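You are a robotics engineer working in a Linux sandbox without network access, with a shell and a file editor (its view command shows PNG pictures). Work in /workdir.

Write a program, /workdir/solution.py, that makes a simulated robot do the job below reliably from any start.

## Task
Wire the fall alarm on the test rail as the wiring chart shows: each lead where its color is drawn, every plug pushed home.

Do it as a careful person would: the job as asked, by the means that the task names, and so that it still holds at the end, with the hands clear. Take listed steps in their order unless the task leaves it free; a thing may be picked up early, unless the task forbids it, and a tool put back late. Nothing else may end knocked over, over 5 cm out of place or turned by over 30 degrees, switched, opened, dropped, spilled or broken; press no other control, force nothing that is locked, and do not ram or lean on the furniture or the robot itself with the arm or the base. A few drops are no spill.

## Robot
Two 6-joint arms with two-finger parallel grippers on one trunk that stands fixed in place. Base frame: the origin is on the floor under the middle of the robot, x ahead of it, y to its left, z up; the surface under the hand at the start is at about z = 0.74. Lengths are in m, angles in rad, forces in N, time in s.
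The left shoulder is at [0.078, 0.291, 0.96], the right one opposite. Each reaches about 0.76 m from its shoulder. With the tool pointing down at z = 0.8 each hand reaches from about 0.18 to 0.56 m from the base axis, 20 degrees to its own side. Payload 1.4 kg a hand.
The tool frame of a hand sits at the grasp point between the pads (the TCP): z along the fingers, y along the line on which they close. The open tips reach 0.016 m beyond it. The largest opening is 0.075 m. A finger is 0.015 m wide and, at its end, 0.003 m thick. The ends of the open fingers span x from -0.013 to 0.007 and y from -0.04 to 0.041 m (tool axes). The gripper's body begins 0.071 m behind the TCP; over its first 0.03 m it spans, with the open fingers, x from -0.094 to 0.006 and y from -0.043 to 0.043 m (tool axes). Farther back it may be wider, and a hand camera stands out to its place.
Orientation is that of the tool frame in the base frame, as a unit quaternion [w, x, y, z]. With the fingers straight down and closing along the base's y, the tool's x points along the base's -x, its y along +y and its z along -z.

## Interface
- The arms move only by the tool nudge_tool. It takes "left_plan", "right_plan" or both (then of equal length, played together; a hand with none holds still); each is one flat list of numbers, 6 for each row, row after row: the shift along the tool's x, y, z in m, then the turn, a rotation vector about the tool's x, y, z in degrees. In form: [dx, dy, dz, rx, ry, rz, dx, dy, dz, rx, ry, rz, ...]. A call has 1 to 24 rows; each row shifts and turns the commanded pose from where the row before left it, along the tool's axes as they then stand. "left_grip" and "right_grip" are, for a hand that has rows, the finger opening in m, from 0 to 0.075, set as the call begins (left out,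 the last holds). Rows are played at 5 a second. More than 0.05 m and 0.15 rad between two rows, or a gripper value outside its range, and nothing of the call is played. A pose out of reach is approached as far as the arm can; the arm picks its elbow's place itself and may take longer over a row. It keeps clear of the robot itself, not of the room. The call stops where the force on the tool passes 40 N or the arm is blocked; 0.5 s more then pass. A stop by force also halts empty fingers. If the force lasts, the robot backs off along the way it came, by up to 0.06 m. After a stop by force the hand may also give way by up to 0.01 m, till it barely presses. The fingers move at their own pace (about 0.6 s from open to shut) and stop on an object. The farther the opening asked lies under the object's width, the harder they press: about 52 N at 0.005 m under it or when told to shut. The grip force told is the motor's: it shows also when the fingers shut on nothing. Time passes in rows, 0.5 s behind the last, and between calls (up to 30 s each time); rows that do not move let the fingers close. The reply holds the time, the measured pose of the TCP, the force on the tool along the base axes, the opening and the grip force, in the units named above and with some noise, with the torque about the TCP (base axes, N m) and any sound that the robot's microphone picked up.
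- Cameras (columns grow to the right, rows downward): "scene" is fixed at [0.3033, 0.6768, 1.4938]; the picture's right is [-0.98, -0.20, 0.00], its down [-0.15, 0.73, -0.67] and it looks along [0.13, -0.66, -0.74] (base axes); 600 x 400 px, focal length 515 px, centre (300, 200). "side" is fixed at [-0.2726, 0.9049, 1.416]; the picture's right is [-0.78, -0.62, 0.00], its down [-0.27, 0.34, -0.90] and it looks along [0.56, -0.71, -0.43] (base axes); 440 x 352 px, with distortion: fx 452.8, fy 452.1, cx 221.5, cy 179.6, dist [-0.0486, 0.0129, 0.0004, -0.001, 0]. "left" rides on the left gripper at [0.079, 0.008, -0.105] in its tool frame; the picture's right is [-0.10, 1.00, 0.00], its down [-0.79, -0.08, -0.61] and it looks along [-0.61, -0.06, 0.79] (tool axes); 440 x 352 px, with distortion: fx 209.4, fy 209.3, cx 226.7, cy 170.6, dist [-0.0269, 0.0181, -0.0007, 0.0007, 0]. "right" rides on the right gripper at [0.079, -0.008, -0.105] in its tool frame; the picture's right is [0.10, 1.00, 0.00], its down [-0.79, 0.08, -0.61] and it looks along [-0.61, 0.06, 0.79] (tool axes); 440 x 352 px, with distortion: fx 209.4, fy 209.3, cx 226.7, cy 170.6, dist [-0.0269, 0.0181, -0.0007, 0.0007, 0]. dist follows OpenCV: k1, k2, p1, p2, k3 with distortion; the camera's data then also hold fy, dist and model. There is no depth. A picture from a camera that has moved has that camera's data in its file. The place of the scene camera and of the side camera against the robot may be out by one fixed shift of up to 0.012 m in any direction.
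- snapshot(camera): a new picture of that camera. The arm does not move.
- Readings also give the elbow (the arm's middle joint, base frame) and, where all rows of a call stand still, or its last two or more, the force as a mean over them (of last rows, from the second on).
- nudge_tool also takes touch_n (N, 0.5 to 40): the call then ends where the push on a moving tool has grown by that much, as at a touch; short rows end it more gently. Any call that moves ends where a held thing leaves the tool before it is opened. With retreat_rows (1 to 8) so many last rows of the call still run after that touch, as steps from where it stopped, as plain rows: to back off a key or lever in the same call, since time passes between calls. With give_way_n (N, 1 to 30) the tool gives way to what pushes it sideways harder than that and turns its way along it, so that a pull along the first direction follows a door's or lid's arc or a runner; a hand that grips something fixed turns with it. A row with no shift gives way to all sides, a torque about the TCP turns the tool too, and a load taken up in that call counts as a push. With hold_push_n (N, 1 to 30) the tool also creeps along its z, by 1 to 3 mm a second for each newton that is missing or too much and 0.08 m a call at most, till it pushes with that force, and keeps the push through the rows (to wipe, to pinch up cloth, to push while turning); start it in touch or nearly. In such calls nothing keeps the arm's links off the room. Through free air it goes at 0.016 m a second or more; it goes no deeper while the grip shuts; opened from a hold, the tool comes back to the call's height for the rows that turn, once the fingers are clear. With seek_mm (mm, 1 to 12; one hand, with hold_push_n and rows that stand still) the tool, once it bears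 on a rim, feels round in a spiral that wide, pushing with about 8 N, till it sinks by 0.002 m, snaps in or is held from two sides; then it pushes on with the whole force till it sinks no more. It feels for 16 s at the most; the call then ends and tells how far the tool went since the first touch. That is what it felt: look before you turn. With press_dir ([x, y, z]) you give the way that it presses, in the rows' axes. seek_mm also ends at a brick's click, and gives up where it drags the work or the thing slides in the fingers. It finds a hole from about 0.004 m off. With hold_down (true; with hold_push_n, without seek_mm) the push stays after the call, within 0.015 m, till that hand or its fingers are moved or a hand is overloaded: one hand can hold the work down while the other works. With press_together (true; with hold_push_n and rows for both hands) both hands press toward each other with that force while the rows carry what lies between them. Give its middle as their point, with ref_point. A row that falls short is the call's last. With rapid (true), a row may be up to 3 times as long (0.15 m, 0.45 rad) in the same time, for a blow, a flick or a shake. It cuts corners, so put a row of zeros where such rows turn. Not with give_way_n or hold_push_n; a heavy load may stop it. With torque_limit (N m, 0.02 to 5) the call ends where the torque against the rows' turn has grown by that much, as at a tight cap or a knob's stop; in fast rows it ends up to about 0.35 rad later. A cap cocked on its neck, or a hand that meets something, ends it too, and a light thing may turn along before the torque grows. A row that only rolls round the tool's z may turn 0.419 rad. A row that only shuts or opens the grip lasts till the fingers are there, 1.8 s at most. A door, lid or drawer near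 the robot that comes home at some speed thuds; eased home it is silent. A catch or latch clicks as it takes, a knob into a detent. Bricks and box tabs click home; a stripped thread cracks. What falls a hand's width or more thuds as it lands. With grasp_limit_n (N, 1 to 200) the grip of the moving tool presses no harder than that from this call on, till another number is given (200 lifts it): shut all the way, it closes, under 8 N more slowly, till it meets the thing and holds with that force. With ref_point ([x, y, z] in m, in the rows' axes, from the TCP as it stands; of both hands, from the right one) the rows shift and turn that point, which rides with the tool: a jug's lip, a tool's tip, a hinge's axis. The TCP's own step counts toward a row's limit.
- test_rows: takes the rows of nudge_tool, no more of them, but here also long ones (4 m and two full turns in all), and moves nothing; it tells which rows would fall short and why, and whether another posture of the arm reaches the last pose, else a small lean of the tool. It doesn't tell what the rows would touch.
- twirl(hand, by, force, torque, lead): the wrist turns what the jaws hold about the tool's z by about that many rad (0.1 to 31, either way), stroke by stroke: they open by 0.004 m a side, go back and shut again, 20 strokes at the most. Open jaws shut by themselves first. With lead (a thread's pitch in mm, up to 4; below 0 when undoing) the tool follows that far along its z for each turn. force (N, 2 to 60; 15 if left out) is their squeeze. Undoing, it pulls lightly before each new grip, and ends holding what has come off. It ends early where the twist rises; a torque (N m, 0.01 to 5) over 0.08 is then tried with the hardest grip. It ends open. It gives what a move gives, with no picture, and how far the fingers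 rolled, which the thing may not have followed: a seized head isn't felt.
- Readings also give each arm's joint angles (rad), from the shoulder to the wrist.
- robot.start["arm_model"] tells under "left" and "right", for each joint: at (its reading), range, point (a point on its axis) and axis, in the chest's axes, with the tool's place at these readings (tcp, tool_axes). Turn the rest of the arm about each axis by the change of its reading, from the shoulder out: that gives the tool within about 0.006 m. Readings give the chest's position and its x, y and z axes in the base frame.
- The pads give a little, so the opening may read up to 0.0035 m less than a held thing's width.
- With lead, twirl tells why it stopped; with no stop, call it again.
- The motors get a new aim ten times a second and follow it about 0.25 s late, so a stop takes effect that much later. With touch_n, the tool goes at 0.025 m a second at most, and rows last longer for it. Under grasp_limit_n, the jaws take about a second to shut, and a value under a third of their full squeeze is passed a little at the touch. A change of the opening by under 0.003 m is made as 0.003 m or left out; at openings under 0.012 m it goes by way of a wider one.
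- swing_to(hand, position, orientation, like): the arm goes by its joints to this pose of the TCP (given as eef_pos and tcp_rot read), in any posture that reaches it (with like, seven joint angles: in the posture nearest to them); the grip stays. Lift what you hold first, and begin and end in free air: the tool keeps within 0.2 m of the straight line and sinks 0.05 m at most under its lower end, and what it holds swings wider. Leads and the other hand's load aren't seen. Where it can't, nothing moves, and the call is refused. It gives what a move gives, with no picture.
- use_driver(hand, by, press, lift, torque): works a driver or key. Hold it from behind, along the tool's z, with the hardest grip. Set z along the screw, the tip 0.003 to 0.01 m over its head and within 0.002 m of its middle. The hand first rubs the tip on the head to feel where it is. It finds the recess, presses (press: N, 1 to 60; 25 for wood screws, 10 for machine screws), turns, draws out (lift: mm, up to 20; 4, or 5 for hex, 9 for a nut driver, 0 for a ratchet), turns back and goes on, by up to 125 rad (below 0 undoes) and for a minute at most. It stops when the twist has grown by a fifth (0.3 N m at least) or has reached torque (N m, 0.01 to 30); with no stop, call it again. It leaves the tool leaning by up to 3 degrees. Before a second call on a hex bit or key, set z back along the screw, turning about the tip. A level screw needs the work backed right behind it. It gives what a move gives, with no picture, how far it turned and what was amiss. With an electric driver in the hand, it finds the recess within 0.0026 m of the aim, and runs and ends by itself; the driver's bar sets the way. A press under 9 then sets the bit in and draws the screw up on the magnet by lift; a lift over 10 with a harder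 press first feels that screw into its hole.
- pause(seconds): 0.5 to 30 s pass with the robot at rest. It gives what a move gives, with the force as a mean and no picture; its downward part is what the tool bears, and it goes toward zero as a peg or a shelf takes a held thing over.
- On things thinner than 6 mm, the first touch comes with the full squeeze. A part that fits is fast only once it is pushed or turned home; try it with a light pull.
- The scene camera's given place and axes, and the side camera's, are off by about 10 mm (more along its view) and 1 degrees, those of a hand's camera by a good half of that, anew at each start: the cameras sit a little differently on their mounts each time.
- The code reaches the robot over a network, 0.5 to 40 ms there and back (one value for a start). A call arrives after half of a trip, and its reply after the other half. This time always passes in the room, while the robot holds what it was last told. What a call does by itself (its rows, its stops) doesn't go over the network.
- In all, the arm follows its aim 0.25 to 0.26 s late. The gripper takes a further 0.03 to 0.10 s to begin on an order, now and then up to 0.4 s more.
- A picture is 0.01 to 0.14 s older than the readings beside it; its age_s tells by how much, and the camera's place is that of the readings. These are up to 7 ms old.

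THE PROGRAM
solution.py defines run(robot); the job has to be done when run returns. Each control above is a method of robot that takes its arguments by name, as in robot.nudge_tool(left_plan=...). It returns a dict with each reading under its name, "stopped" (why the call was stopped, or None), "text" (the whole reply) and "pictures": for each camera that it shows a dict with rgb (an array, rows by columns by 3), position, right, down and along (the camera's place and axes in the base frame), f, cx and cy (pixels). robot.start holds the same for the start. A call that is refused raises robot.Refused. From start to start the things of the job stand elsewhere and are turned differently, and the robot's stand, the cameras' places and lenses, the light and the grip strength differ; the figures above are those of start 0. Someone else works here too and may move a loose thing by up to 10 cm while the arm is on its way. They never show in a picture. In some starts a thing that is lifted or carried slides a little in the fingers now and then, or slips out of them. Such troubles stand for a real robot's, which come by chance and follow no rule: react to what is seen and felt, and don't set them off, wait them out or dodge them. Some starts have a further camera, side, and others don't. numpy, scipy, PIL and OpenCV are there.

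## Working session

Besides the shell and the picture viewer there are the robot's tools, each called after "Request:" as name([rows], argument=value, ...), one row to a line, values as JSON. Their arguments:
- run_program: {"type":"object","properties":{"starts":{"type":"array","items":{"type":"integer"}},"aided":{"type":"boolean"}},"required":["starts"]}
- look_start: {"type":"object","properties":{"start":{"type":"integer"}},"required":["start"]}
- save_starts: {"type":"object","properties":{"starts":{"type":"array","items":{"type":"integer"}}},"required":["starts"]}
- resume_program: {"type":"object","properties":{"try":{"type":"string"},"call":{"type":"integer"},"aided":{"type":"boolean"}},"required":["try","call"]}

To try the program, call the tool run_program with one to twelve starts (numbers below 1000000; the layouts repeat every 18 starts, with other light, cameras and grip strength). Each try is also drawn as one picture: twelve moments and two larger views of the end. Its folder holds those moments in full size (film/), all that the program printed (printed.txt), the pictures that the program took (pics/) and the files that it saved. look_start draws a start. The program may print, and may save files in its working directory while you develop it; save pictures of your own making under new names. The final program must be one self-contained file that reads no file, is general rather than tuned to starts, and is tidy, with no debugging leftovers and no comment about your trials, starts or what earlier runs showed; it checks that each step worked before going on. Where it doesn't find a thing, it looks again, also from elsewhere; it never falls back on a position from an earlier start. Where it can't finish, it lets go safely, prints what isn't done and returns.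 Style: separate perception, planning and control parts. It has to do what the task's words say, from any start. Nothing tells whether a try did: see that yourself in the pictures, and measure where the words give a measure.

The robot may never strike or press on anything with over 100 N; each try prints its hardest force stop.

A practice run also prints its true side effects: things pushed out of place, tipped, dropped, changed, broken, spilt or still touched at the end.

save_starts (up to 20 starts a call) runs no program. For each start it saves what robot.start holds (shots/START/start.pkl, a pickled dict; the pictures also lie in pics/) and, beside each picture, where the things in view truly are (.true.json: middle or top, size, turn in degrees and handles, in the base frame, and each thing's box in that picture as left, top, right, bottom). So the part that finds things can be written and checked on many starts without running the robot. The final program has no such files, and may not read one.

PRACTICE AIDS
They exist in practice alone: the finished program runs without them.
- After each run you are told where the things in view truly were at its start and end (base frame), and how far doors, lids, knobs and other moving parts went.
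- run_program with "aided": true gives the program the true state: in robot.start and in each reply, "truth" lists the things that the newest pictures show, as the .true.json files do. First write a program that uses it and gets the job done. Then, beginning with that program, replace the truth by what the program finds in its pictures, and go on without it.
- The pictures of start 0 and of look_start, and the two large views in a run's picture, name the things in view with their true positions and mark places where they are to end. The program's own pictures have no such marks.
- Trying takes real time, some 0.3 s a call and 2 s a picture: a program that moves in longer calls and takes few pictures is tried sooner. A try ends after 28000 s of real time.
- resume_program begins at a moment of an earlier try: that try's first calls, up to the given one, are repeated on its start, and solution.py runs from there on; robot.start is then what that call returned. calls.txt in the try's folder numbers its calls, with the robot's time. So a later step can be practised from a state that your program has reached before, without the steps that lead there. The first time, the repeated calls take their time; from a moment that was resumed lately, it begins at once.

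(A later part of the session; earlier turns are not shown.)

```bash
cd /workdir; cat src/p7_job.py
```

```text
class Worker:
    """One arm with its camera, and what it can do with a plug."""

    # Where the pin aims, beside and above the socket's middle, on each try.
    AIMS = np.array([[0, 0], [0, 0], [0, 2], [0, -2], [2, 0], [-2, 0]]) / 1000
    # Forces ahead and down (N), stroke after stroke.
    STROKES = ((8, 3), (20, 6), (20, 10), (20, 15), (20, 10), (27, 12), (33, 14))
    LAST_STROKE = (17, 6)
    TOLERANCES = np.r_[0.003, 0.0007, 0.0007, np.radians([3, 1, 1])]
    HOME_GAP = 0.003        # the pictures cannot tell a smaller gap from none
    EMPTY = 0.002           # fingers that shut farther than this hold nothing

    def __init__(self, arm, bench, planner):
        self.arm, self.hand, self.bench, self.planner = arm, arm.hand, bench, planner
        self.calibration = arm.calibration
        self.held = None        # the plug in the fingers, in the tool frame

    # ---- moving and looking ----

    def travel(self, goal, opening=None):
        """Go to a tool pose by a way through free air."""
        points = hand_points(max(self.arm.width, opening or 0))
        if self.held:
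            points = np.vstack([points, place(self.held.pose, plug_points(self.held.colour))])
        for _ in range(1 if self.held else 2):
            if self.arm.follow(self.planner.route(self.hand, self.arm.joints, goal, points), opening=opening, still=5):
                return
            self.check_grip()
        raise Failure(f"the {self.hand} arm is blocked")

    def move(self, goal, **options):
        """Go straight to a tool pose."""
        if not self.arm.follow(self.arm.line(goal), **options):
            self.check_grip()
            raise Failure(f"the {self.hand} arm was stopped")

    def look(self):
        view, blockers = self.arm.picture(), self.bench.blockers()
        if self.held:
            blockers.append((plug_parts() + [pin_part(self.held.colour)], self.arm.tool() @ self.held.pose))
        before = self.arm.tool()  #DBG
        self.calibration.locate(view, blockers)
        view.hidden = self.bench.hidden(view)
        log("   look", self.hand, len(view.marks), difference(before, self.arm.tool()) * S)  #DBG
        return view

    def check_grip(self):
        if self.held and self.arm.width < self.EMPTY:
            self.held = None
            raise Failure("the plug has slipped out")

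    def check_held(self):
        """Measure the plug in the fingers anew."""
        self.check_grip()
        view = self.look()
        before = self.held  #DBG
        self.held = measure_held(view, self.held)
        log("   held", difference(before.pose, self.held.pose) * S, "misfit %.2f width %.4f" % (self.held.misfit, self.arm.width))  #DBG
        return view

    def tip_from(self, frame):
        """Where the tip of the held plug is, as a step from a frame."""
        return difference(frame, self.arm.tool() @ tip_of(self.held))

    def tool_for(self, tip):
        return tip @ inverse(tip_of(self.held))

    def can_push(self, socket):
        return self.arm.width > BODY_WIDTH - 0.003 and self.planner.can_push(self.hand, self.held, socket)

    # ---- picking up and laying down ----

    def look_over(self, plug):
        """Look steeply down on a plug. Gives the plug as it lies now, and the view."""
        self.travel(self.planner.lookout_over(self.hand, plug), PICK_OPENING)
        view = self.look()
        self.bench.note(view)
        seen = self.bench.nearest(plug, 0.04)
        if seen is None:
            raise Failure("the plug is no longer where it was")
        return seen, view

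    def pick_up(self, plug, grip, overview):
        """Take a lying plug and lift it. With the view from above, the one from its end tells its height and slope."""
        self.travel(grip.tool(plug.pose, PICK_OPENING, HOVER), PICK_OPENING)
        view = self.look()
        self.calibration.settle(overview)
        self.bench.forget(plug)
        seen = fit_resting([overview, view], plug)
        log("   seen", difference(plug.pose, seen.pose) * S, "misfit %.2f" % seen.misfit)  #DBG
        if seen.misfit > 0.3 or self.planner.grip_room(grip, seen.pose, margin=0) < -0.004:
            self.bench.note(view)
            raise Failure("the plug does not lie as it seemed to")
        plug = self.take(seen, grip, view)
        self.move(grip.tool(plug.pose, PICK_OPENING, max(CARRY_Z - plug.pose[2, 3], HOVER)), pace=0.02)
        view = self.check_held()
        if grip.fit_for_work and shows_pin(view, self.held):
            log("   REVERSED")  #DBG
            self.held.pose = self.held.pose @ spin(z=180)

    def take(self, guess, grip, view):
        """Come down on a plug, watching it on the way, and close the fingers. Gives it as it lay."""
        views, above = [view], self.arm.tool()
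        try:
            self.move(grip.tool(self.triangulate(views, guess).pose, PICK_OPENING, 0.022), pace=0.01)
            views.append(self.look())
            plug = self.triangulate(views, guess)
            for height in (0.018, 0.016):
                error = difference(self.arm.tool(), grip.tool(plug.pose, PICK_OPENING, height))
                if abs(error[1]) > 0.002 or np.linalg.norm(error[3:]) > 0.04:
                    log("   correct", error * S)  #DBG
                    self.move(self.arm.tool() @ step(error), pace=0.004, still=3)
            self.move(grip.tool(plug.pose, PICK_OPENING), pace=0.004)
            plug = self.triangulate(views + [self.look()], guess)
            sink = self.arm.tool()[2, 3] - grip.tool(plug.pose, BODY_WIDTH)[2, 3]
            log("   hand off", (inverse(plug.pose) @ self.arm.tool() - inverse(plug.pose) @ grip.tool(plug.pose, PICK_OPENING))[:3, 3] * 1e3)  #DBG
            if sink > 0.008:
                raise Tangled("the fingers are held up")
            if sink > 0.0015:
                self.move(shift(0, 0, -min(sink, 0.004)) @ self.arm.tool(), still=2)
            held = Plug(plug.colour, between_pads(inverse(self.arm.tool()) @ plug.pose))
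            self.arm.grip(0)
            log("   closed %.4f" % self.arm.width, held.pose[:3, 3] * 1e3)  #DBG
            if self.arm.width < (self.EMPTY if grip.along else BODY_WIDTH - 0.003):
                raise Failure("the fingers have missed the plug")
            if self.arm.width > BODY_WIDTH + (0.01 if grip.along else 0):
                raise Tangled("the fingers did not close flat on the plug")
        except Failure:
            self.arm.grip(PICK_OPENING)
            self.move(above, pace=0.02)
            self.bench.note(self.look())
            raise
        self.held = held
        return plug

    def triangulate(self, views, guess):
        for view in views:
            self.calibration.settle(view)
        plug = fit_edges(views, guess, [0.004, 0.004, 0.003 if len(views) > 1 else 0, 0.03, 0.02, 0.1])
        log("   lying", difference(guess.pose, plug.pose) * S, "misfit %.2f" % plug.misfit)  #DBG
        return plug if plug.misfit < 0.7 else guess

    def lay_down(self, taker):
        """Put the held plug down on the table, where the hand named will find it easy to take."""
        rest = self.planner.resting_place(self.hand, self.arm.tool(), self.held, taker)
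        log("  lay down at", place(inverse(self.calibration.rail()), rest[:3, 3]) * 1e3, heading(rest))  #DBG
        try:
            self.travel(shift(0, 0, CARRY_Z - LYING_Z) @ rest @ inverse(self.held.pose))
        except Failure:
            if not self.held:
                raise
            rest = laid_flat(self.arm.tool() @ self.held.pose)
        self.check_held()
        tool = rest @ inverse(self.held.pose)
        lowest = place(tool, hand_points(PICK_OPENING))[:, 2].min()
        tool = shift(0, 0, max(TABLE_Z + 0.002 - lowest, 0.001)) @ tool
        if self.arm.follow(self.arm.line(shift(0, 0, 0.015) @ tool), pace=0.015, still=0):
            self.arm.follow(self.arm.line(tool), pace=0.004)
        self.bench.lying.append(Plug(self.held.colour, rest, 0.1, 0.5))
        self.bench.note(self.let_go(shift(0, 0, HOVER + 0.015)))

    def let_go(self, away):
        """Open the fingers, shift the hand away and look at what it has left."""
        self.held = None
        self.arm.grip(PICK_OPENING)
        self.move(away @ self.arm.tool(), pace=0.02)
        return self.look()

    # ---- plugging in ----

    def plug_in(self, socket):
        """Carry the held plug to its socket, push it home and let go."""
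        mouth = self.bench.socket(socket)
        self.travel(self.tool_for(shift(0, 0, CARRY_Z - mouth[2, 3]) @ mouth @ shift(-RUN_IN, 0, 0)))
        for aim in self.AIMS:
            self.check_held()
            if not self.can_push(socket):
                raise Failure("the plug has moved in the fingers")
            self.line_up(socket, aim)
            if self.push(socket) or not self.draw_back(socket):
                return self.leave(socket, self.HOME_GAP if self.arm.snapped else -np.inf)
        raise Failure("the plug does not find its socket")

    def press_home(self, socket):
        """Take hold of a plug that stands out of its socket, and push it again."""
        plug = Plug(self.bench.seated[socket], self.bench.home(socket) @ shift(-self.bench.proud[socket], 0, 0))
        grip = Grip(self.hand)
        self.travel(shift(-0.012, 0, HOVER) @ grip.tool(plug.pose, PICK_OPENING), PICK_OPENING)
        self.take(plug, grip, self.look())
        self.push(socket)
        self.leave(socket, self.HOME_GAP if self.arm.snapped else self.HOME_GAP / 2)

    def line_up(self, socket, aim):
        """Lead the pin along the socket's axis, measuring and correcting, until its tip has entered."""
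        def mouth(depth):
            return self.bench.socket(socket) @ shift(depth, *aim)

        def creep(depth, **options):
            self.arm.follow([self.arm.small_step(mouth(depth), tip_of(self.held), self.TOLERANCES)], **options)
            log("   at", depth, self.tip_from(mouth(0)) * S, self.arm.force)  #DBG

        self.move(self.tool_for(mouth(-RUN_IN)), pace=0.02, still=0)
        self.move(self.tool_for(mouth(-0.028)), pace=0.012)
        log("   at -28", self.tip_from(mouth(0)) * S)  #DBG
        for depth in (-0.019, -0.012, -0.007, -0.004, -0.003, -0.002):
            if depth in (-0.019, -0.007):
                self.check_held()
            error = self.tip_from(mouth(0))
            if error[0] > -0.008 and np.hypot(*error[1:3]) < 0.0008:
                break
            creep(depth, pace=0.004, still=3)
        self.check_grip()
        creep(min(0.008, PIN_LENGTH[self.held.colour] / 2), pace=0.0012, still=1)

    def stroke(self, mouth, feed, force, down):
        """One stroke along a socket's axis, from where the plug would be if it sat straight. Below zero it pulls."""
        depth, beside = self.tip_from(mouth)[:2]
        self.arm.stroke(self.tool_for(mouth @ shift(depth, beside, 0)), tip_of(self.held)[:3, 3],
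                        mouth[:3, 0] * np.sign(feed), abs(feed), force, down)
        log("   push", force, down, self.tip_from(mouth) * S, self.arm.force)  #DBG
        self.check_grip()

    def push(self, socket):
        """Push the pin in, harder from stroke to stroke, until it snaps. False where it may have missed the hole."""
        mouth, length = self.bench.socket(socket), PIN_LENGTH[self.held.colour]
        self.arm.snapped = False
        for forces in self.STROKES:
            self.stroke(mouth, np.clip(length + 0.002 - self.tip_from(mouth)[0], 0.004, 0.012), *forces)
            if self.arm.snapped:
                self.stroke(mouth, 0.003, *self.LAST_STROKE)
                return True
            tip = self.tip_from(mouth)
            if tip[0] < 0.002 + length / 4 or np.hypot(*tip[1:3]) > 0.006:
                return False
        return self.tip_from(mouth)[0] > 0.018

    def draw_back(self, socket):
        """Take the pin back from a socket, out of it if need be. False where it sticks fast."""
        mouth = self.bench.socket(socket)
        for force in (4, 12, 20, 20, 26):
            if self.tip_from(mouth)[0] > 0.004:
                self.stroke(mouth, -0.012, force, 0)
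        if self.tip_from(mouth)[0] > 0.004:
            return False
        self.arm.relax()
        self.move(shift(*-mouth[:3, 0] * (RUN_IN + self.tip_from(mouth)[0])) @ self.arm.tool(), pace=0.01)
        return True

    def leave(self, socket, tolerance):
        """Let go of a plug in a socket, and see whether it is home."""
        self.arm.relax()
        self.bench.seated[socket] = self.held.colour
        if not self.arm.snapped:
            self.bench.proud[socket] = PIN_LENGTH[self.held.colour] - self.tip_from(self.bench.socket(socket))[0]
        log("  left", socket, "snapped" if self.arm.snapped else "NOT SNAPPED")  #DBG
        view = self.let_go(shift(-0.012, 0, HOVER))
        self.bench.note_socket(view, socket, tolerance)
        self.bench.note(view)


# ======================================================================================
# The job
# ======================================================================================

class Job:
    """Finds the rail, the chart and the plugs, and then joins one plug after the other to its socket."""

    SIDE = {"left": 1, "right": -1}
    # Places of the TCP: x, y to the hand's own side, z, tilt.
    PARKED = (0.27, 0.42, 1.0, 0)
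    LOOKOUTS = [(0.34, 0.15, 0.93, 25), (0.34, 0.04, 0.93, 25), (0.29, 0.10, 0.92, 0),
                (0.29, 0.33, 0.92, 0), (0.34, 0.32, 0.93, 25)]
    WIDE_SEARCH = dict(reach=(0.14, 0.04), depths=np.arange(-0.07, 0.071, 0.01), rolls=(-4, -2, 0, 2, 4),
                       yaws=(-8, -4, 0, 4, 8))
    NARROW_SEARCH = dict(reach=(0.02, 0.02), depths=(-0.01, 0, 0.01), rolls=(-1.5, 0, 1.5), yaws=(0,))
    MOST_STEPS, MOST_PRESSES = 60, 3

    def __init__(self, robot):
        self.calibration = Calibration(robot.start, {hand: Chain(robot.start, hand) for hand in HANDS})
        self.bench = Bench(self.calibration)
        self.planner = Planner(self.calibration, self.bench)
        self.workers = {hand: Worker(Arm(robot, hand, self.calibration), self.bench, self.planner) for hand in HANDS}
        self.wiring = None
        self.parked = set()
        self.failures = []          # each with the plug that it befell
        self.presses = Counter()    # socket: how often its plug has been pushed again

    def lookout(self, hand, x, y, z, tilt):
        return hand_pose([x, self.SIDE[hand] * y, z], tilt=tilt)

    def park(self, hand):
        if hand not in self.parked:
            self.workers[hand].travel(self.lookout(hand, *self.PARKED))
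            self.parked.add(hand)

    def use(self, hand):
        """The worker of this hand, with the other one out of its way."""
        self.park(HANDS[1 - HANDS.index(hand)])
        self.parked.discard(hand)
        return self.workers[hand]

    # ---- getting to know the bench ----

    def survey(self):
        """Gauge both arms on the rail, read the chart and find the plugs."""
        views = []
        for hand in HANDS:
            worker, own = self.use(hand), []
            for lookout in self.LOOKOUTS:
                worker.move(self.lookout(hand, *lookout), opening=WIDE_OPEN, still=5)
                own.append(worker.arm.picture())
            self.calibration.find_mount(own)
            located = 0
            for view in sorted(own, key=lambda view: -view.read_pose[0, 2]):
                search = (self.WIDE_SEARCH, self.NARROW_SEARCH, self.NARROW_SEARCH, None)[min(located, 3)]
                located += self.calibration.locate(view, search=search)
            log("survey", hand, [len(view.marks) for view in own], self.calibration.state[:4] * 1000)  #DBG
            if located < 2:
                raise Failure(f"the {hand} hand's camera does not find the rail")
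            self.wiring = self.wiring or self.find_wiring(worker)
            views += own
        if not self.wiring:
            raise Failure("the wiring chart cannot be read")
        for view in views:
            self.calibration.settle(view)
            self.bench.note(view)

    def find_wiring(self, worker):
        for y, z, tilt in ((0.12, 1.02, 46), (0.03, 1.0, 52), (0.2, 1.04, 42)):
            worker.travel(self.lookout(worker.hand, self.calibration.rail()[0, 3] - 0.08, y, z, tilt))
            wiring = read_chart(worker.look(), self.calibration.rail())
            log("chart", wiring)  #DBG
            if wiring:
                return wiring
        return None

    def setbacks(self, plug):
        """What has gone wrong with a plug at the place where it now lies."""
        return [failure for failure, other in self.failures
                if other.colour == plug.colour and distance(other.pose, plug.pose) < 0.03]

    def next_job(self):
        """The plug and socket to join next. Where none is known, or only a hopeless one, the table is searched."""
        job = self.planner.next_job(self.wiring, self.setbacks)
        for hand, lookout in itertools.product(sorted(HANDS, key=lambda hand: hand in self.parked), self.LOOKOUTS):
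            if job and len(self.setbacks(job[0])) % 4 != 3:
                break
            worker = self.use(hand)
            worker.travel(self.lookout(hand, *lookout), WIDE_OPEN)
            self.bench.note(worker.look())
            job = self.planner.next_job(self.wiring, self.setbacks)
        return job

    def inspect(self):
        """Look at every socket once more."""
        for hand in sorted(HANDS, key=lambda hand: hand in self.parked):
            worker, rail = self.use(hand), self.calibration.rail()
            for y in (0.11, 0.32):
                worker.travel(hand_pose(place(rail, [-0.06, self.SIDE[hand] * y, 0.13]), tilt=10), WIDE_OPEN)
                view = worker.look()
                for socket in list(self.bench.seated):
                    if abs(SOCKET_Y[socket] - self.SIDE[hand] * y) < 0.1:
                        self.bench.note_socket(view, socket, worker.HOME_GAP)

    # ---- the whole ----

    def join(self, plug, socket):
        """One step toward getting this plug into this socket."""
        hands = self.planner.plugging_hands(socket)
        grip = self.planner.choose_grip(plug, hands, self.setbacks(plug))
        log("JOIN", plug.colour, socket, place(inverse(self.calibration.rail()), plug.pose[:3, 3]) * 1e3, "%.0f" % heading(plug.pose), "t=%.0f" % max(w.arm.reply["clock"] for w in self.workers.values()))  #DBG
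        plug, overview = self.use(grip.hand if grip else HANDS[int(plug.pose[1, 3] < 0)]).look_over(plug)
        grip = self.planner.choose_grip(plug, hands, self.setbacks(plug))
        log("  over", place(inverse(self.calibration.rail()), plug.pose[:3, 3]) * 1e3, "%.0f misfit %.2f" % (heading(plug.pose), plug.misfit), grip and tuple(vars(grip).values()))  #DBG
        if grip is None:
            raise Failure("the plug is out of reach")
        worker = self.use(grip.hand)
        try:
            worker.pick_up(plug, grip, overview)
            if grip.hand in hands and not grip.along and worker.can_push(socket):
                worker.plug_in(socket)
        finally:
            if worker.held:
                worker.lay_down(hands[0])

    def press_again(self, socket):
        self.presses[socket] += 1
        log("PRESS", socket, self.bench.proud[socket])  #DBG
        hands = self.planner.plugging_hands(socket)
        self.use(hands[(self.presses[socket] - 1) % len(hands)]).press_home(socket)

    def to_press(self):
        return [socket for socket in self.bench.proud if self.presses[socket] < self.MOST_PRESSES]

    def work(self):
        self.survey()
        for _ in range(self.MOST_STEPS):
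            job = None
            try:
                if self.to_press():
                    self.press_again(self.to_press()[0])
                elif len(self.bench.seated) < len(SOCKET_Y):
                    job = self.next_job()
                    if job is None:
                        return
                    self.join(*job)
                else:
                    self.inspect()
                    if len(self.bench.seated) == len(SOCKET_Y) and not self.to_press():
                        return
            except Failure as failure:
                log("FAILURE", failure)  #DBG
                if job:
                    self.failures.append((failure, job[0]))

    def left_to_do(self):
        """What is not done, in words."""
        return [f"the plug in socket {socket + 1} is not home" if socket in self.bench.seated
                else f"socket {socket + 1} has no plug" for socket in range(len(SOCKET_Y))
                if socket not in self.bench.seated or socket in self.bench.proud]

    def withdraw(self):
        for hand, worker in self.workers.items():
            if worker.held:
                worker.let_go(shift(-0.012, 0, HOVER))
            self.park(hand)


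def run(robot):
    job = Job(robot)
    for task in (job.work, job.withdraw):
        try:
            task()
        except Failure as failure:
            print("Stopped:", failure)
    if job.left_to_do():
        print("Not done:", "; ".join(job.left_to_do()))
    print("failures", [(str(f)[-22:], p.colour) for f, p in job.failures], dict(job.presses), "t=%.0f" % max(w.arm.reply["clock"] for w in job.workers.values()))  #DBG
```

```bash
cd /workdir; cat src/p6_control.py; cat src/p5_planning.py
```

```text
# ======================================================================================
# Control
# ======================================================================================

class Arm:
    """Moves one arm along joint paths and makes up for the friction of its soft joints."""

    SLACK = np.radians([0.15, 0.85, 0.6, 0.85, 0.6, 0.55])     # how far each joint trails its command
    FINE = np.radians([0.03, 0.04, 0.05, 0.08, 0.1, 0.15])    # smaller errors of a joint are left alone
    JERK = np.radians([0.05, 0.12, 0.12, 0.17, 0.2, 0.25])    # how far a sticking joint may miss a small step
    STIFFNESS = np.array([80, 80, 80, 10, 10, 10])            # N m / rad
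    LASTING_FORCE = 21                                        # a harder push is soon stopped as blocked
    MAX_ROWS = 24

    def __init__(self, robot, hand, calibration):
        self.robot, self.hand, self.calibration = robot, hand, calibration
        self.chain = calibration.chains[hand]
        self.side = np.zeros(6)         # the way each joint was last driven
        self.snapped = False            # whether a catch has been heard to take
        self.read(robot.start)
        self.commanded = self.joints    # where the last move left the command

    def read(self, reply):
        joints = np.array(reply[f"{self.hand}_joint angles"])[Chain.JOINTS]
        tool, slope = self.chain.slopes(joints)
        slope, rounding = slope[:3], np.array(reply[f"{self.hand}_eef_pos"]) - tool[:3, 3]
        self.joints = joints + slope.T @ np.linalg.solve(slope @ slope.T + 0.04 * np.eye(3), rounding)
        self.width = reply[f"{self.hand}_grip_width"]
        self.force = np.array(reply.get(f"{self.hand}_mean force", reply[f"{self.hand}_wrist_force"]))  #DBG
        self.reply = reply  #DBG

    def tool(self):
        return self.calibration.tool(self.hand, self.joints)

    def joints_for(self, tool):
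        return self.calibration.joints_for(self.hand, tool, self.joints)[0]

    def command(self):
        """The joints' present command in free air, as the readings tell it."""
        return self.joints + self.SLACK * self.side

    def rows(self, start, end, pace):
        """The rows that lead the command from one set of joint angles to another."""
        for count in itertools.count(1):
            poses = [self.chain.forward(start + (end - start) * i / count) for i in range(count + 1)]
            rows = np.array([difference(a, b) for a, b in zip(poses, poses[1:])])
            if np.linalg.norm(rows[:, :3], axis=1).max() < pace and np.linalg.norm(rows[:, 3:], axis=1).max() < 0.14:
                return list(rows)

    def play(self, commands, pace=0.04, still=4, opening=None):
        """Lead the command through these joint angles, the first being where it stands. False if stopped."""
        rows = [row for pair in zip(commands, commands[1:]) for row in self.rows(*pair, pace)] + [np.zeros(6)] * still
        grip = {} if opening is None else {f"{self.hand}_grip": float(opening)}
        for first in range(0, len(rows), self.MAX_ROWS):
            plan = np.array(rows[first:first + self.MAX_ROWS]) * np.repeat([1, 180 / np.pi], 3)
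            try:
                reply = self.robot.nudge_tool(**{f"{self.hand}_plan": plan.ravel().tolist()}, **grip)
            except self.robot.Refused as refusal:
                raise Failure(f"a move was refused: {refusal}") from refusal
            self.read(reply)
            self.snapped |= any(sound in str(reply.get("heard")) for sound in ("snap", "click"))
            if reply.get("heard"): log("   heard", reply["heard"])  #DBG
            if reply["stopped"]:
                log("   STOP", self.hand, reply["stopped"][:70], self.force)  #DBG
                self.side, self.commanded = np.zeros(6), self.joints
                return False
        self.commanded = commands[-1]
        return True

    def follow(self, path, **options):
        """Bring the joints along a path of joint angles. False if stopped."""
        commands, aim = [self.command()], self.joints
        for joints in path:
            moves = np.abs(joints - aim) > self.FINE
            self.side = np.where(moves, np.sign(joints - aim), self.side)
            aim = np.where(moves, joints, aim)
            commands.append(aim + self.SLACK * self.side)
        return self.play(commands, **options)

    def line(self, goal, start=None):
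        """Joint path of a straight move of the true tool."""
        start = self.tool() if start is None else start
        span = difference(start, goal)
        count = int(np.ceil(max(np.linalg.norm(span[:3]) / 0.025, np.linalg.norm(span[3:]) / 0.1, 1e-9)))
        path = [self.joints]
        for i in range(count):
            path.append(self.calibration.joints_for(self.hand, start @ step(span * (i + 1) / count), path[-1])[0])
        return path[1:]

    def small_step(self, goal, point, tolerances):
        """Joint angles that best bring a frame on the tool to its goal, sparing joints that would jerk."""
        frame = self.tool() @ point
        _, points, axes = self.chain.walk(self.joints)
        slope = np.vstack([np.cross(axes, frame[:3, 3] - points) @ frame[:3, :3], axes @ frame[:3, :3]]).reshape(2, 6, 3)
        slope = np.hstack(slope).T / tolerances[:, None]
        error = difference(frame, goal) / tolerances
        best = error @ error, np.zeros(6)
        for used in map(np.array, itertools.product((False, True), repeat=6)):
            change = np.linalg.pinv(slope * used) @ error
            jerk = self.JERK * used * np.where(change * self.side > 0, 1, 2)
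            cost = ((slope @ change - error) ** 2).sum() + ((slope * jerk) ** 2).sum()
            best = min(best, (cost, change), key=lambda entry: entry[0])
        return self.joints + best[1]

    def stroke(self, start, point, direction, feed, force, down):
        """Feed the tool from a pose along a direction, while a point of it presses ahead and down (N).

        The soft wrist takes up the whole force first, and the stiff joints then sweep from behind to
        ahead. The other way round, the push would pass beside the pin and wedge it.
        """
        def ahead(way):
            return self.joints_for(shift(*way * direction) @ start)

        tool, points, axes = self.chain.walk(self.calibration.true_joints(self.hand, self.joints))
        levers = place(tool, point) - points
        brace = np.cross(axes, levers) @ (direction * force - levers[3] / levers[3, 2] * down) / self.STIFFNESS
        change = ahead(0.01) - ahead(0)
        self.side = np.where(np.abs(change) > self.FINE, np.sign(change), 0)
        slack, brief = self.SLACK * self.side, force > self.LASTING_FORCE
        behind = [ahead(-0.003) - slack + brace] * (1 if brief else 2)
        sweep = [ahead(way) + slack + brace for way in np.linspace(-0.003, feed + 0.003, 2 if brief else 9)]
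        self.play([self.commanded, *behind, *sweep, ahead(feed / 2)], still=2)

    def relax(self):
        """Stop pressing on what the tool touches."""
        self.play([self.commanded, self.joints], still=0)
        self.side = np.zeros(6)

    def grip(self, opening):
        return self.play([self.commanded], still=3, opening=opening)

    def picture(self):
        return View(self.hand, self.robot.snapshot(camera=self.hand)["pictures"][self.hand], self.joints, self.width)


# ======================================================================================
# Planning
# ======================================================================================

PICK_OPENING = 0.027
WORK_TILT = 40          # the fingers point forward by this much, so that the palm passes over the units
FLATTEST_TILT = 44      # any more, and the camera would touch the table
HOVER = 0.045           # height above a grasp from which the hand looks and comes down
CARRY_Z = 0.818         # a plug carried this high passes over the seated ones
RUN_IN = 0.055          # length of the straight way to a socket's mouth
LEAD_REACH = 0.30       # how far from its seated mate a plug may be put down


def hand_pose(position, yaw=0.0, tilt=0.0, lean=0.0):
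    """Tool pose with the fingers down, tilted toward the heading and leaning about it (degrees)."""
    return shift(*position) @ spin(z=yaw) @ spin(x=lean) @ spin(y=-tilt) @ spin(y=180)


def hand_points(opening):
    """Points on the outside of the fingers, the palm and the camera (tool frame)."""
    zs = np.linspace(FINGER[-1, 0], FINGER[0, 0], 10)
    near, far, thick = (np.interp(zs, FINGER[::-1, 0], FINGER[::-1, column]) for column in (1, 2, 3))
    fingers = [np.c_[x, side * (opening / 2 + y), zs] for side in (1, -1)
               for x, y in ((near, thick), ((near + far) / 2, 0.6 * thick), (far, np.minimum(thick, 0.004)))]
    palm = [ring(z, 1.0, 16)[:, [1, 2, 0]] * [0.051, 0.045, 1] + [-0.044, 0, 0] for z in (-0.066, -0.09, -0.12, -0.16)]
    camera = corners([0.059, -0.026, -0.128], [0.099, 0.026, -0.088])
    return np.vstack(fingers + palm + [camera])


def plug_points(colour):
    half = np.array([BODY_LENGTH, BODY_WIDTH, BODY_WIDTH]) / 2
    return np.vstack([corners(-half, half), [half[0] + PIN_LENGTH[colour], 0, 0]])


def laid_flat(plug):
    """The pose of a plug that is put straight down on the table."""
    return shift(*plug[:2, 3], LYING_Z) @ spin(z=heading(plug))


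def box_distance(points, low, high):
    """Least distance of points from a box; below zero where some are inside."""
    beyond = np.maximum(np.subtract(low, points), np.subtract(points, high))
    return (np.linalg.norm(np.maximum(beyond, 0), axis=-1) + np.minimum(beyond.max(-1), 0)).min()


@dataclass(frozen=True)
class Grip:
    """A way to take a lying plug by its sides."""
    hand: str
    tilt: float = WORK_TILT
    lean: float = 0.0
    flip: float = 0.0       # 180 where the fingers point at the plug's tail
    along: float = 0.0      # how far from the body's middle toward the pin the fingertips close

    @property
    def fit_for_work(self):
        return self.tilt == WORK_TILT and not self.flip and not self.along

    def tool(self, plug, opening, height=0.0):
        """Tool pose with the fingertips round the plug and just clear of the table, or that much farther back."""
        frame = upright(plug) @ shift(self.along, 0, 0) @ spin(z=self.flip)
        tilt = min(self.tilt, FLATTEST_TILT - np.degrees(np.arcsin(frame[2, 0])))
        frame = frame @ spin(x=self.lean)
        tool = hand_pose([0.001, 0, 0], tilt=tilt) @ shift(*-FINGER_TIP)
        half = np.array([FINGER[0, 1], opening / 2 + FINGER[0, 3], 0])
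        lowest = place(frame @ tool, FINGER_TIP + corners(-half, half))[:, 2].min()
        floor = max(frame[2, 3] - BODY_WIDTH / 2, TABLE_Z - 0.002) + 0.0025 * max(1 - abs(self.lean) / 20, 0.2)
        return frame @ shift(0, 0, height + (floor - lowest) / frame[2, 2]) @ tool


class Planner:
    """Chooses plugs, grips, resting places and routes."""

    UNIT_DEPTH = 0.07
    DOME = ([0.005, -0.305, 0], [0.055, -0.255, 0.09])
    STAND = ([-0.3, -0.45, 0.0], [0.17, 0.45, 0.92])

    def __init__(self, calibration, bench):
        self.calibration, self.bench = calibration, bench
        self.dice = np.random.default_rng(0)

    def clearance(self, points):
        """Least distance of points from the units, the seated plugs and the robot's stand."""
        boxes = [([0, middle - width / 2, -0.05], [self.UNIT_DEPTH, middle + width / 2, top])
                 for middle, width, top in UNITS] + [self.DOME]
        boxes += [([-BODY_LENGTH - TAIL_LENGTH, SOCKET_Y[index] - 0.008, -0.008], [0, SOCKET_Y[index] + 0.008, 0.008])
                  for index in self.bench.seated]
        low, high = np.array(boxes).transpose(1, 0, 2)[:, :, None]
        return min(box_distance(place(inverse(self.calibration.rail()), points), low, high),
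                   box_distance(points, *self.STAND))

    def lead_clearance(self, points):
        """Least distance of points from the stiff stretch of lead behind each seated plug."""
        local = place(inverse(self.calibration.rail()), points)
        return min((box_distance(local, [-0.068, y - 0.006, -0.015], [-0.04, y + 0.006, 0.003])
                    for y in SOCKET_Y[list(self.bench.seated)]), default=np.inf)

    def reach(self, hand, tool, margin=0.06):
        """Joint angles for a tool pose well inside the arm's range, or None."""
        joints, reached = self.calibration.joints_for(hand, tool, self.calibration.chains[hand].zero, margin)
        return joints if reached and joints[2] > 0.85 else None

    # ---- which plug, which hand ----

    def next_job(self, wiring, setbacks):
        """The plug and socket to join next: plugs near the rail first, before seated ones hang over them."""
        to_rail = inverse(self.calibration.rail())

        def cost(job):
            plug, socket = job
            others = [place(to_rail, other.pose[:3, 3]) for other in self.bench.lying if other is not plug]
            covered = sum(np.clip(1.6 + x / 0.08, 0, 1) * np.clip(2 - abs(y - SOCKET_Y[socket]) / 0.035, 0, 1)
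                          for x, y, _ in others)
            return (-10 * place(to_rail, plug.pose[:3, 3])[0] + 0.5 * covered + 2 * doubt(plug)
                    + 0.5 * distance(plug.pose, self.bench.socket(socket)) + 0.6 * len(setbacks(plug)))

        return min(((plug, socket) for plug in self.bench.lying for socket, colour in enumerate(wiring)
                    if colour == plug.colour and socket not in self.bench.seated), key=cost, default=None)

    def plugging_hands(self, socket):
        """The hands that can push a plug into this socket, the nearer one first."""
        hands = HANDS if self.bench.socket(socket)[1, 3] > 0 else HANDS[::-1]
        tool = self.bench.home(socket) @ hand_pose([-0.009, 0, 0.011], tilt=WORK_TILT)
        return [hands[0]] + [hand for hand in hands[1:] if self.reach(hand, tool) is not None]

    def can_push(self, hand, held, socket):
        """Whether a hand can push the plug home as it now holds it."""
        tool = self.bench.home(socket) @ inverse(held.pose)
        return (held.pose[2, 0] > 0 and self.reach(hand, tool, 0.03) is not None
                and self.clearance(place(tool, hand_points(BODY_WIDTH))) > 0.001
                and place(tool, hand_points(BODY_WIDTH))[:, 2].min() > TABLE_Z + 0.005)

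    def grip_room(self, grip, plug, margin=0.06):
        """How much room the hand has as it takes the plug this way; far below zero where it is out of reach."""
        tools = [grip.tool(plug, PICK_OPENING, height) for height in (0, HOVER / 2, HOVER)]
        points = np.vstack([place(tool, hand_points(PICK_OPENING)) for tool in tools])
        room = self.clearance(points)
        if room > -0.01 and all(self.reach(grip.hand, tool, margin) is not None for tool in tools[::2]):
            return min(room, max(self.lead_clearance(points), 0) + 0.0025)
        return -1.0

    def choose_grip(self, plug, hands, setbacks):
        """The best grip on a plug, if possible one in which one of these hands can push it in at once.

        A plug with a lead across its body is better taken by its pin. After setbacks, other grips get their turn.
        """
        tangled = sum(isinstance(failure, Tangled) for failure in setbacks) % 3 > 0
        by_pin = BODY_LENGTH / 2 + PIN_LENGTH[plug.colour] / 2 + 0.003
        places = {0.0: 8 * tangled, by_pin: 4 - 4 * tangled, -0.012: 5}

        def trouble(grip):
            ready = grip.fit_for_work and grip.hand in hands
            detour = 3 + grip.flip / 60 + (grip.tilt / 20 if grip.along else abs(grip.tilt - 20) / 80)
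            return (grip.lean / 8) ** 2 / 2 + places[grip.along] + (0 if ready else detour)

        grips = [Grip(*choice) for choice in itertools.product(
            dict.fromkeys([*hands, *HANDS]), (WORK_TILT, 20, 0), (0, 6, -6, 12, -12, 17, -17, 22, -22, 28, -28),
            (0, 180), places)]
        costs = {grip: trouble(grip) + 4 * max(len(setbacks) - 1, 0) * self.dice.random() for grip in grips}
        best, least = None, np.inf
        for grip in sorted(grips, key=costs.get):
            if costs[grip] >= least:
                break
            room = self.grip_room(grip, plug.pose)
            total = costs[grip] + (max(0.006 - room, 0) / 0.0015) ** 2
            if room > -0.002 and total < least:
                best, least = grip, total
        return best

    def lookout_over(self, hand, plug):
        """A tool pose from which the camera looks steeply down on a plug."""
        for tilt in (3, 15, 30, 45):
            tool = hand_pose(plug.pose[:3, 3], yaw=0, tilt=tilt) @ shift(0, 0, -0.14)
            tool[2, 3] = max(tool[2, 3], TABLE_Z + 0.145)
            if self.reach(hand, tool) is not None:
                break
        return tool

    def resting_place(self, hand, tool, held, taker):
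        """Where a hand can lay its plug so that the taker finds it easy to pick up for pushing in."""
        rail, plug = self.calibration.rail(), Plug(held.colour, laid_flat(tool @ held.pose))
        mates = [self.bench.home(index) for index, colour in self.bench.seated.items() if colour == plug.colour]
        mates = mates or [other.pose for other in self.bench.lying if other.colour == plug.colour]

        footprint = np.array(list(itertools.product(np.arange(-0.03, 0.046, 0.004), np.arange(-0.016, 0.02, 0.008), [0])))

        def cost(rest):
            crowd = sum(max(1 - distance(rest, other.pose) / 0.08, 0) for other in self.bench.lying)
            stretch = sum(max(distance(rest, mate) - LEAD_REACH, 0) for mate in mates)
            return (3 * distance(rest, plug.pose) + abs(wrap(heading(rest) - heading(plug.pose))) / 200
                    + abs(heading(rest)) / 150 + 6 * crowd + 40 * stretch + 0.1 * self.dice.random()
                    + 5 * self.bench.clutter(plug.colour, place(rest, footprint)))

        rests = [shift(*place(rail, [x, y, 0])[:2], LYING_Z) @ spin(z=angle) for x in (-0.085, -0.11, -0.14, -0.17)
                 for y in np.arange(-0.42, 0.4, 0.03) for angle in range(-180, 180, 15)]
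        second_best = None
        for rest in sorted(rests, key=cost)[:600]:
            tool = rest @ inverse(held.pose)
            if (self.clearance(place(tool, hand_points(PICK_OPENING))) > 0.012
                    and all(self.reach(hand, shift(0, 0, height) @ tool) is not None for height in (0, HOVER))):
                if all(self.grip_room(Grip(taker), rest @ spin(z=swing)) > 0.006 for swing in (-25, 25)):
                    return rest
                if second_best is None:
                    second_best = rest
        return plug.pose if second_best is None else second_best

    # ---- routes ----

    def straight(self, hand, start, end):
        """Joint path on which the TCP runs straight between two postures."""
        first, last = (self.calibration.tool(hand, joints) for joints in (start, end))
        count = int(np.ceil(max(distance(first, last) / 0.04, np.abs(end - start).max() / 0.2, 1)))
        path = []
        for share in np.arange(1, count) / count:
            joints = start + (end - start) * share
            tool = self.calibration.tool(hand, joints)
            tool[:3, 3] = first[:3, 3] + (last[:3, 3] - first[:3, 3]) * share
            on_line, reached = self.calibration.joints_for(hand, tool, joints)
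            path.append(on_line if reached else joints)
        return path + [end]

    def route(self, hand, start, goal, points):
        """Joint path to a tool pose that keeps these points of the hand clear of the rail and the table."""
        def solve(tool):
            return self.calibration.joints_for(hand, tool, self.calibration.chains[hand].zero)[0]

        def room(postures):
            swept = np.vstack([place(self.calibration.tool(hand, joints), points) for joints in postures])
            return min(self.clearance(swept), swept[:, 2].min() - TABLE_Z - 0.035)

        ends, end = [self.calibration.tool(hand, start), goal], solve(goal)
        wanted = min(0.018, room([start, end]) - 0.002)
        best = None
        for back, rise in ((0, None), (0, 0.0), (0.03, 0.0), (0, 0.04), (0.05, 0.04), (0.02, 0.09), (0.02, 0.15)):
            top = max(tool[2, 3] for tool in ends) + (rise or 0)
            vias = [] if rise is None else [solve(shift(-back, 0, top - tool[2, 3]) @ tool) for tool in ends]
            stops = [start, *vias, end]
            path = [joints for pair in zip(stops, stops[1:]) for joints in self.straight(hand, *pair)]
            found = room([between for a, b in zip([start] + path, path) for between in ((a + b) / 2, b)])
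            if best is None or found > best[0]:
                best = found, path
            if found >= wanted:
                break
        return best[1]
```

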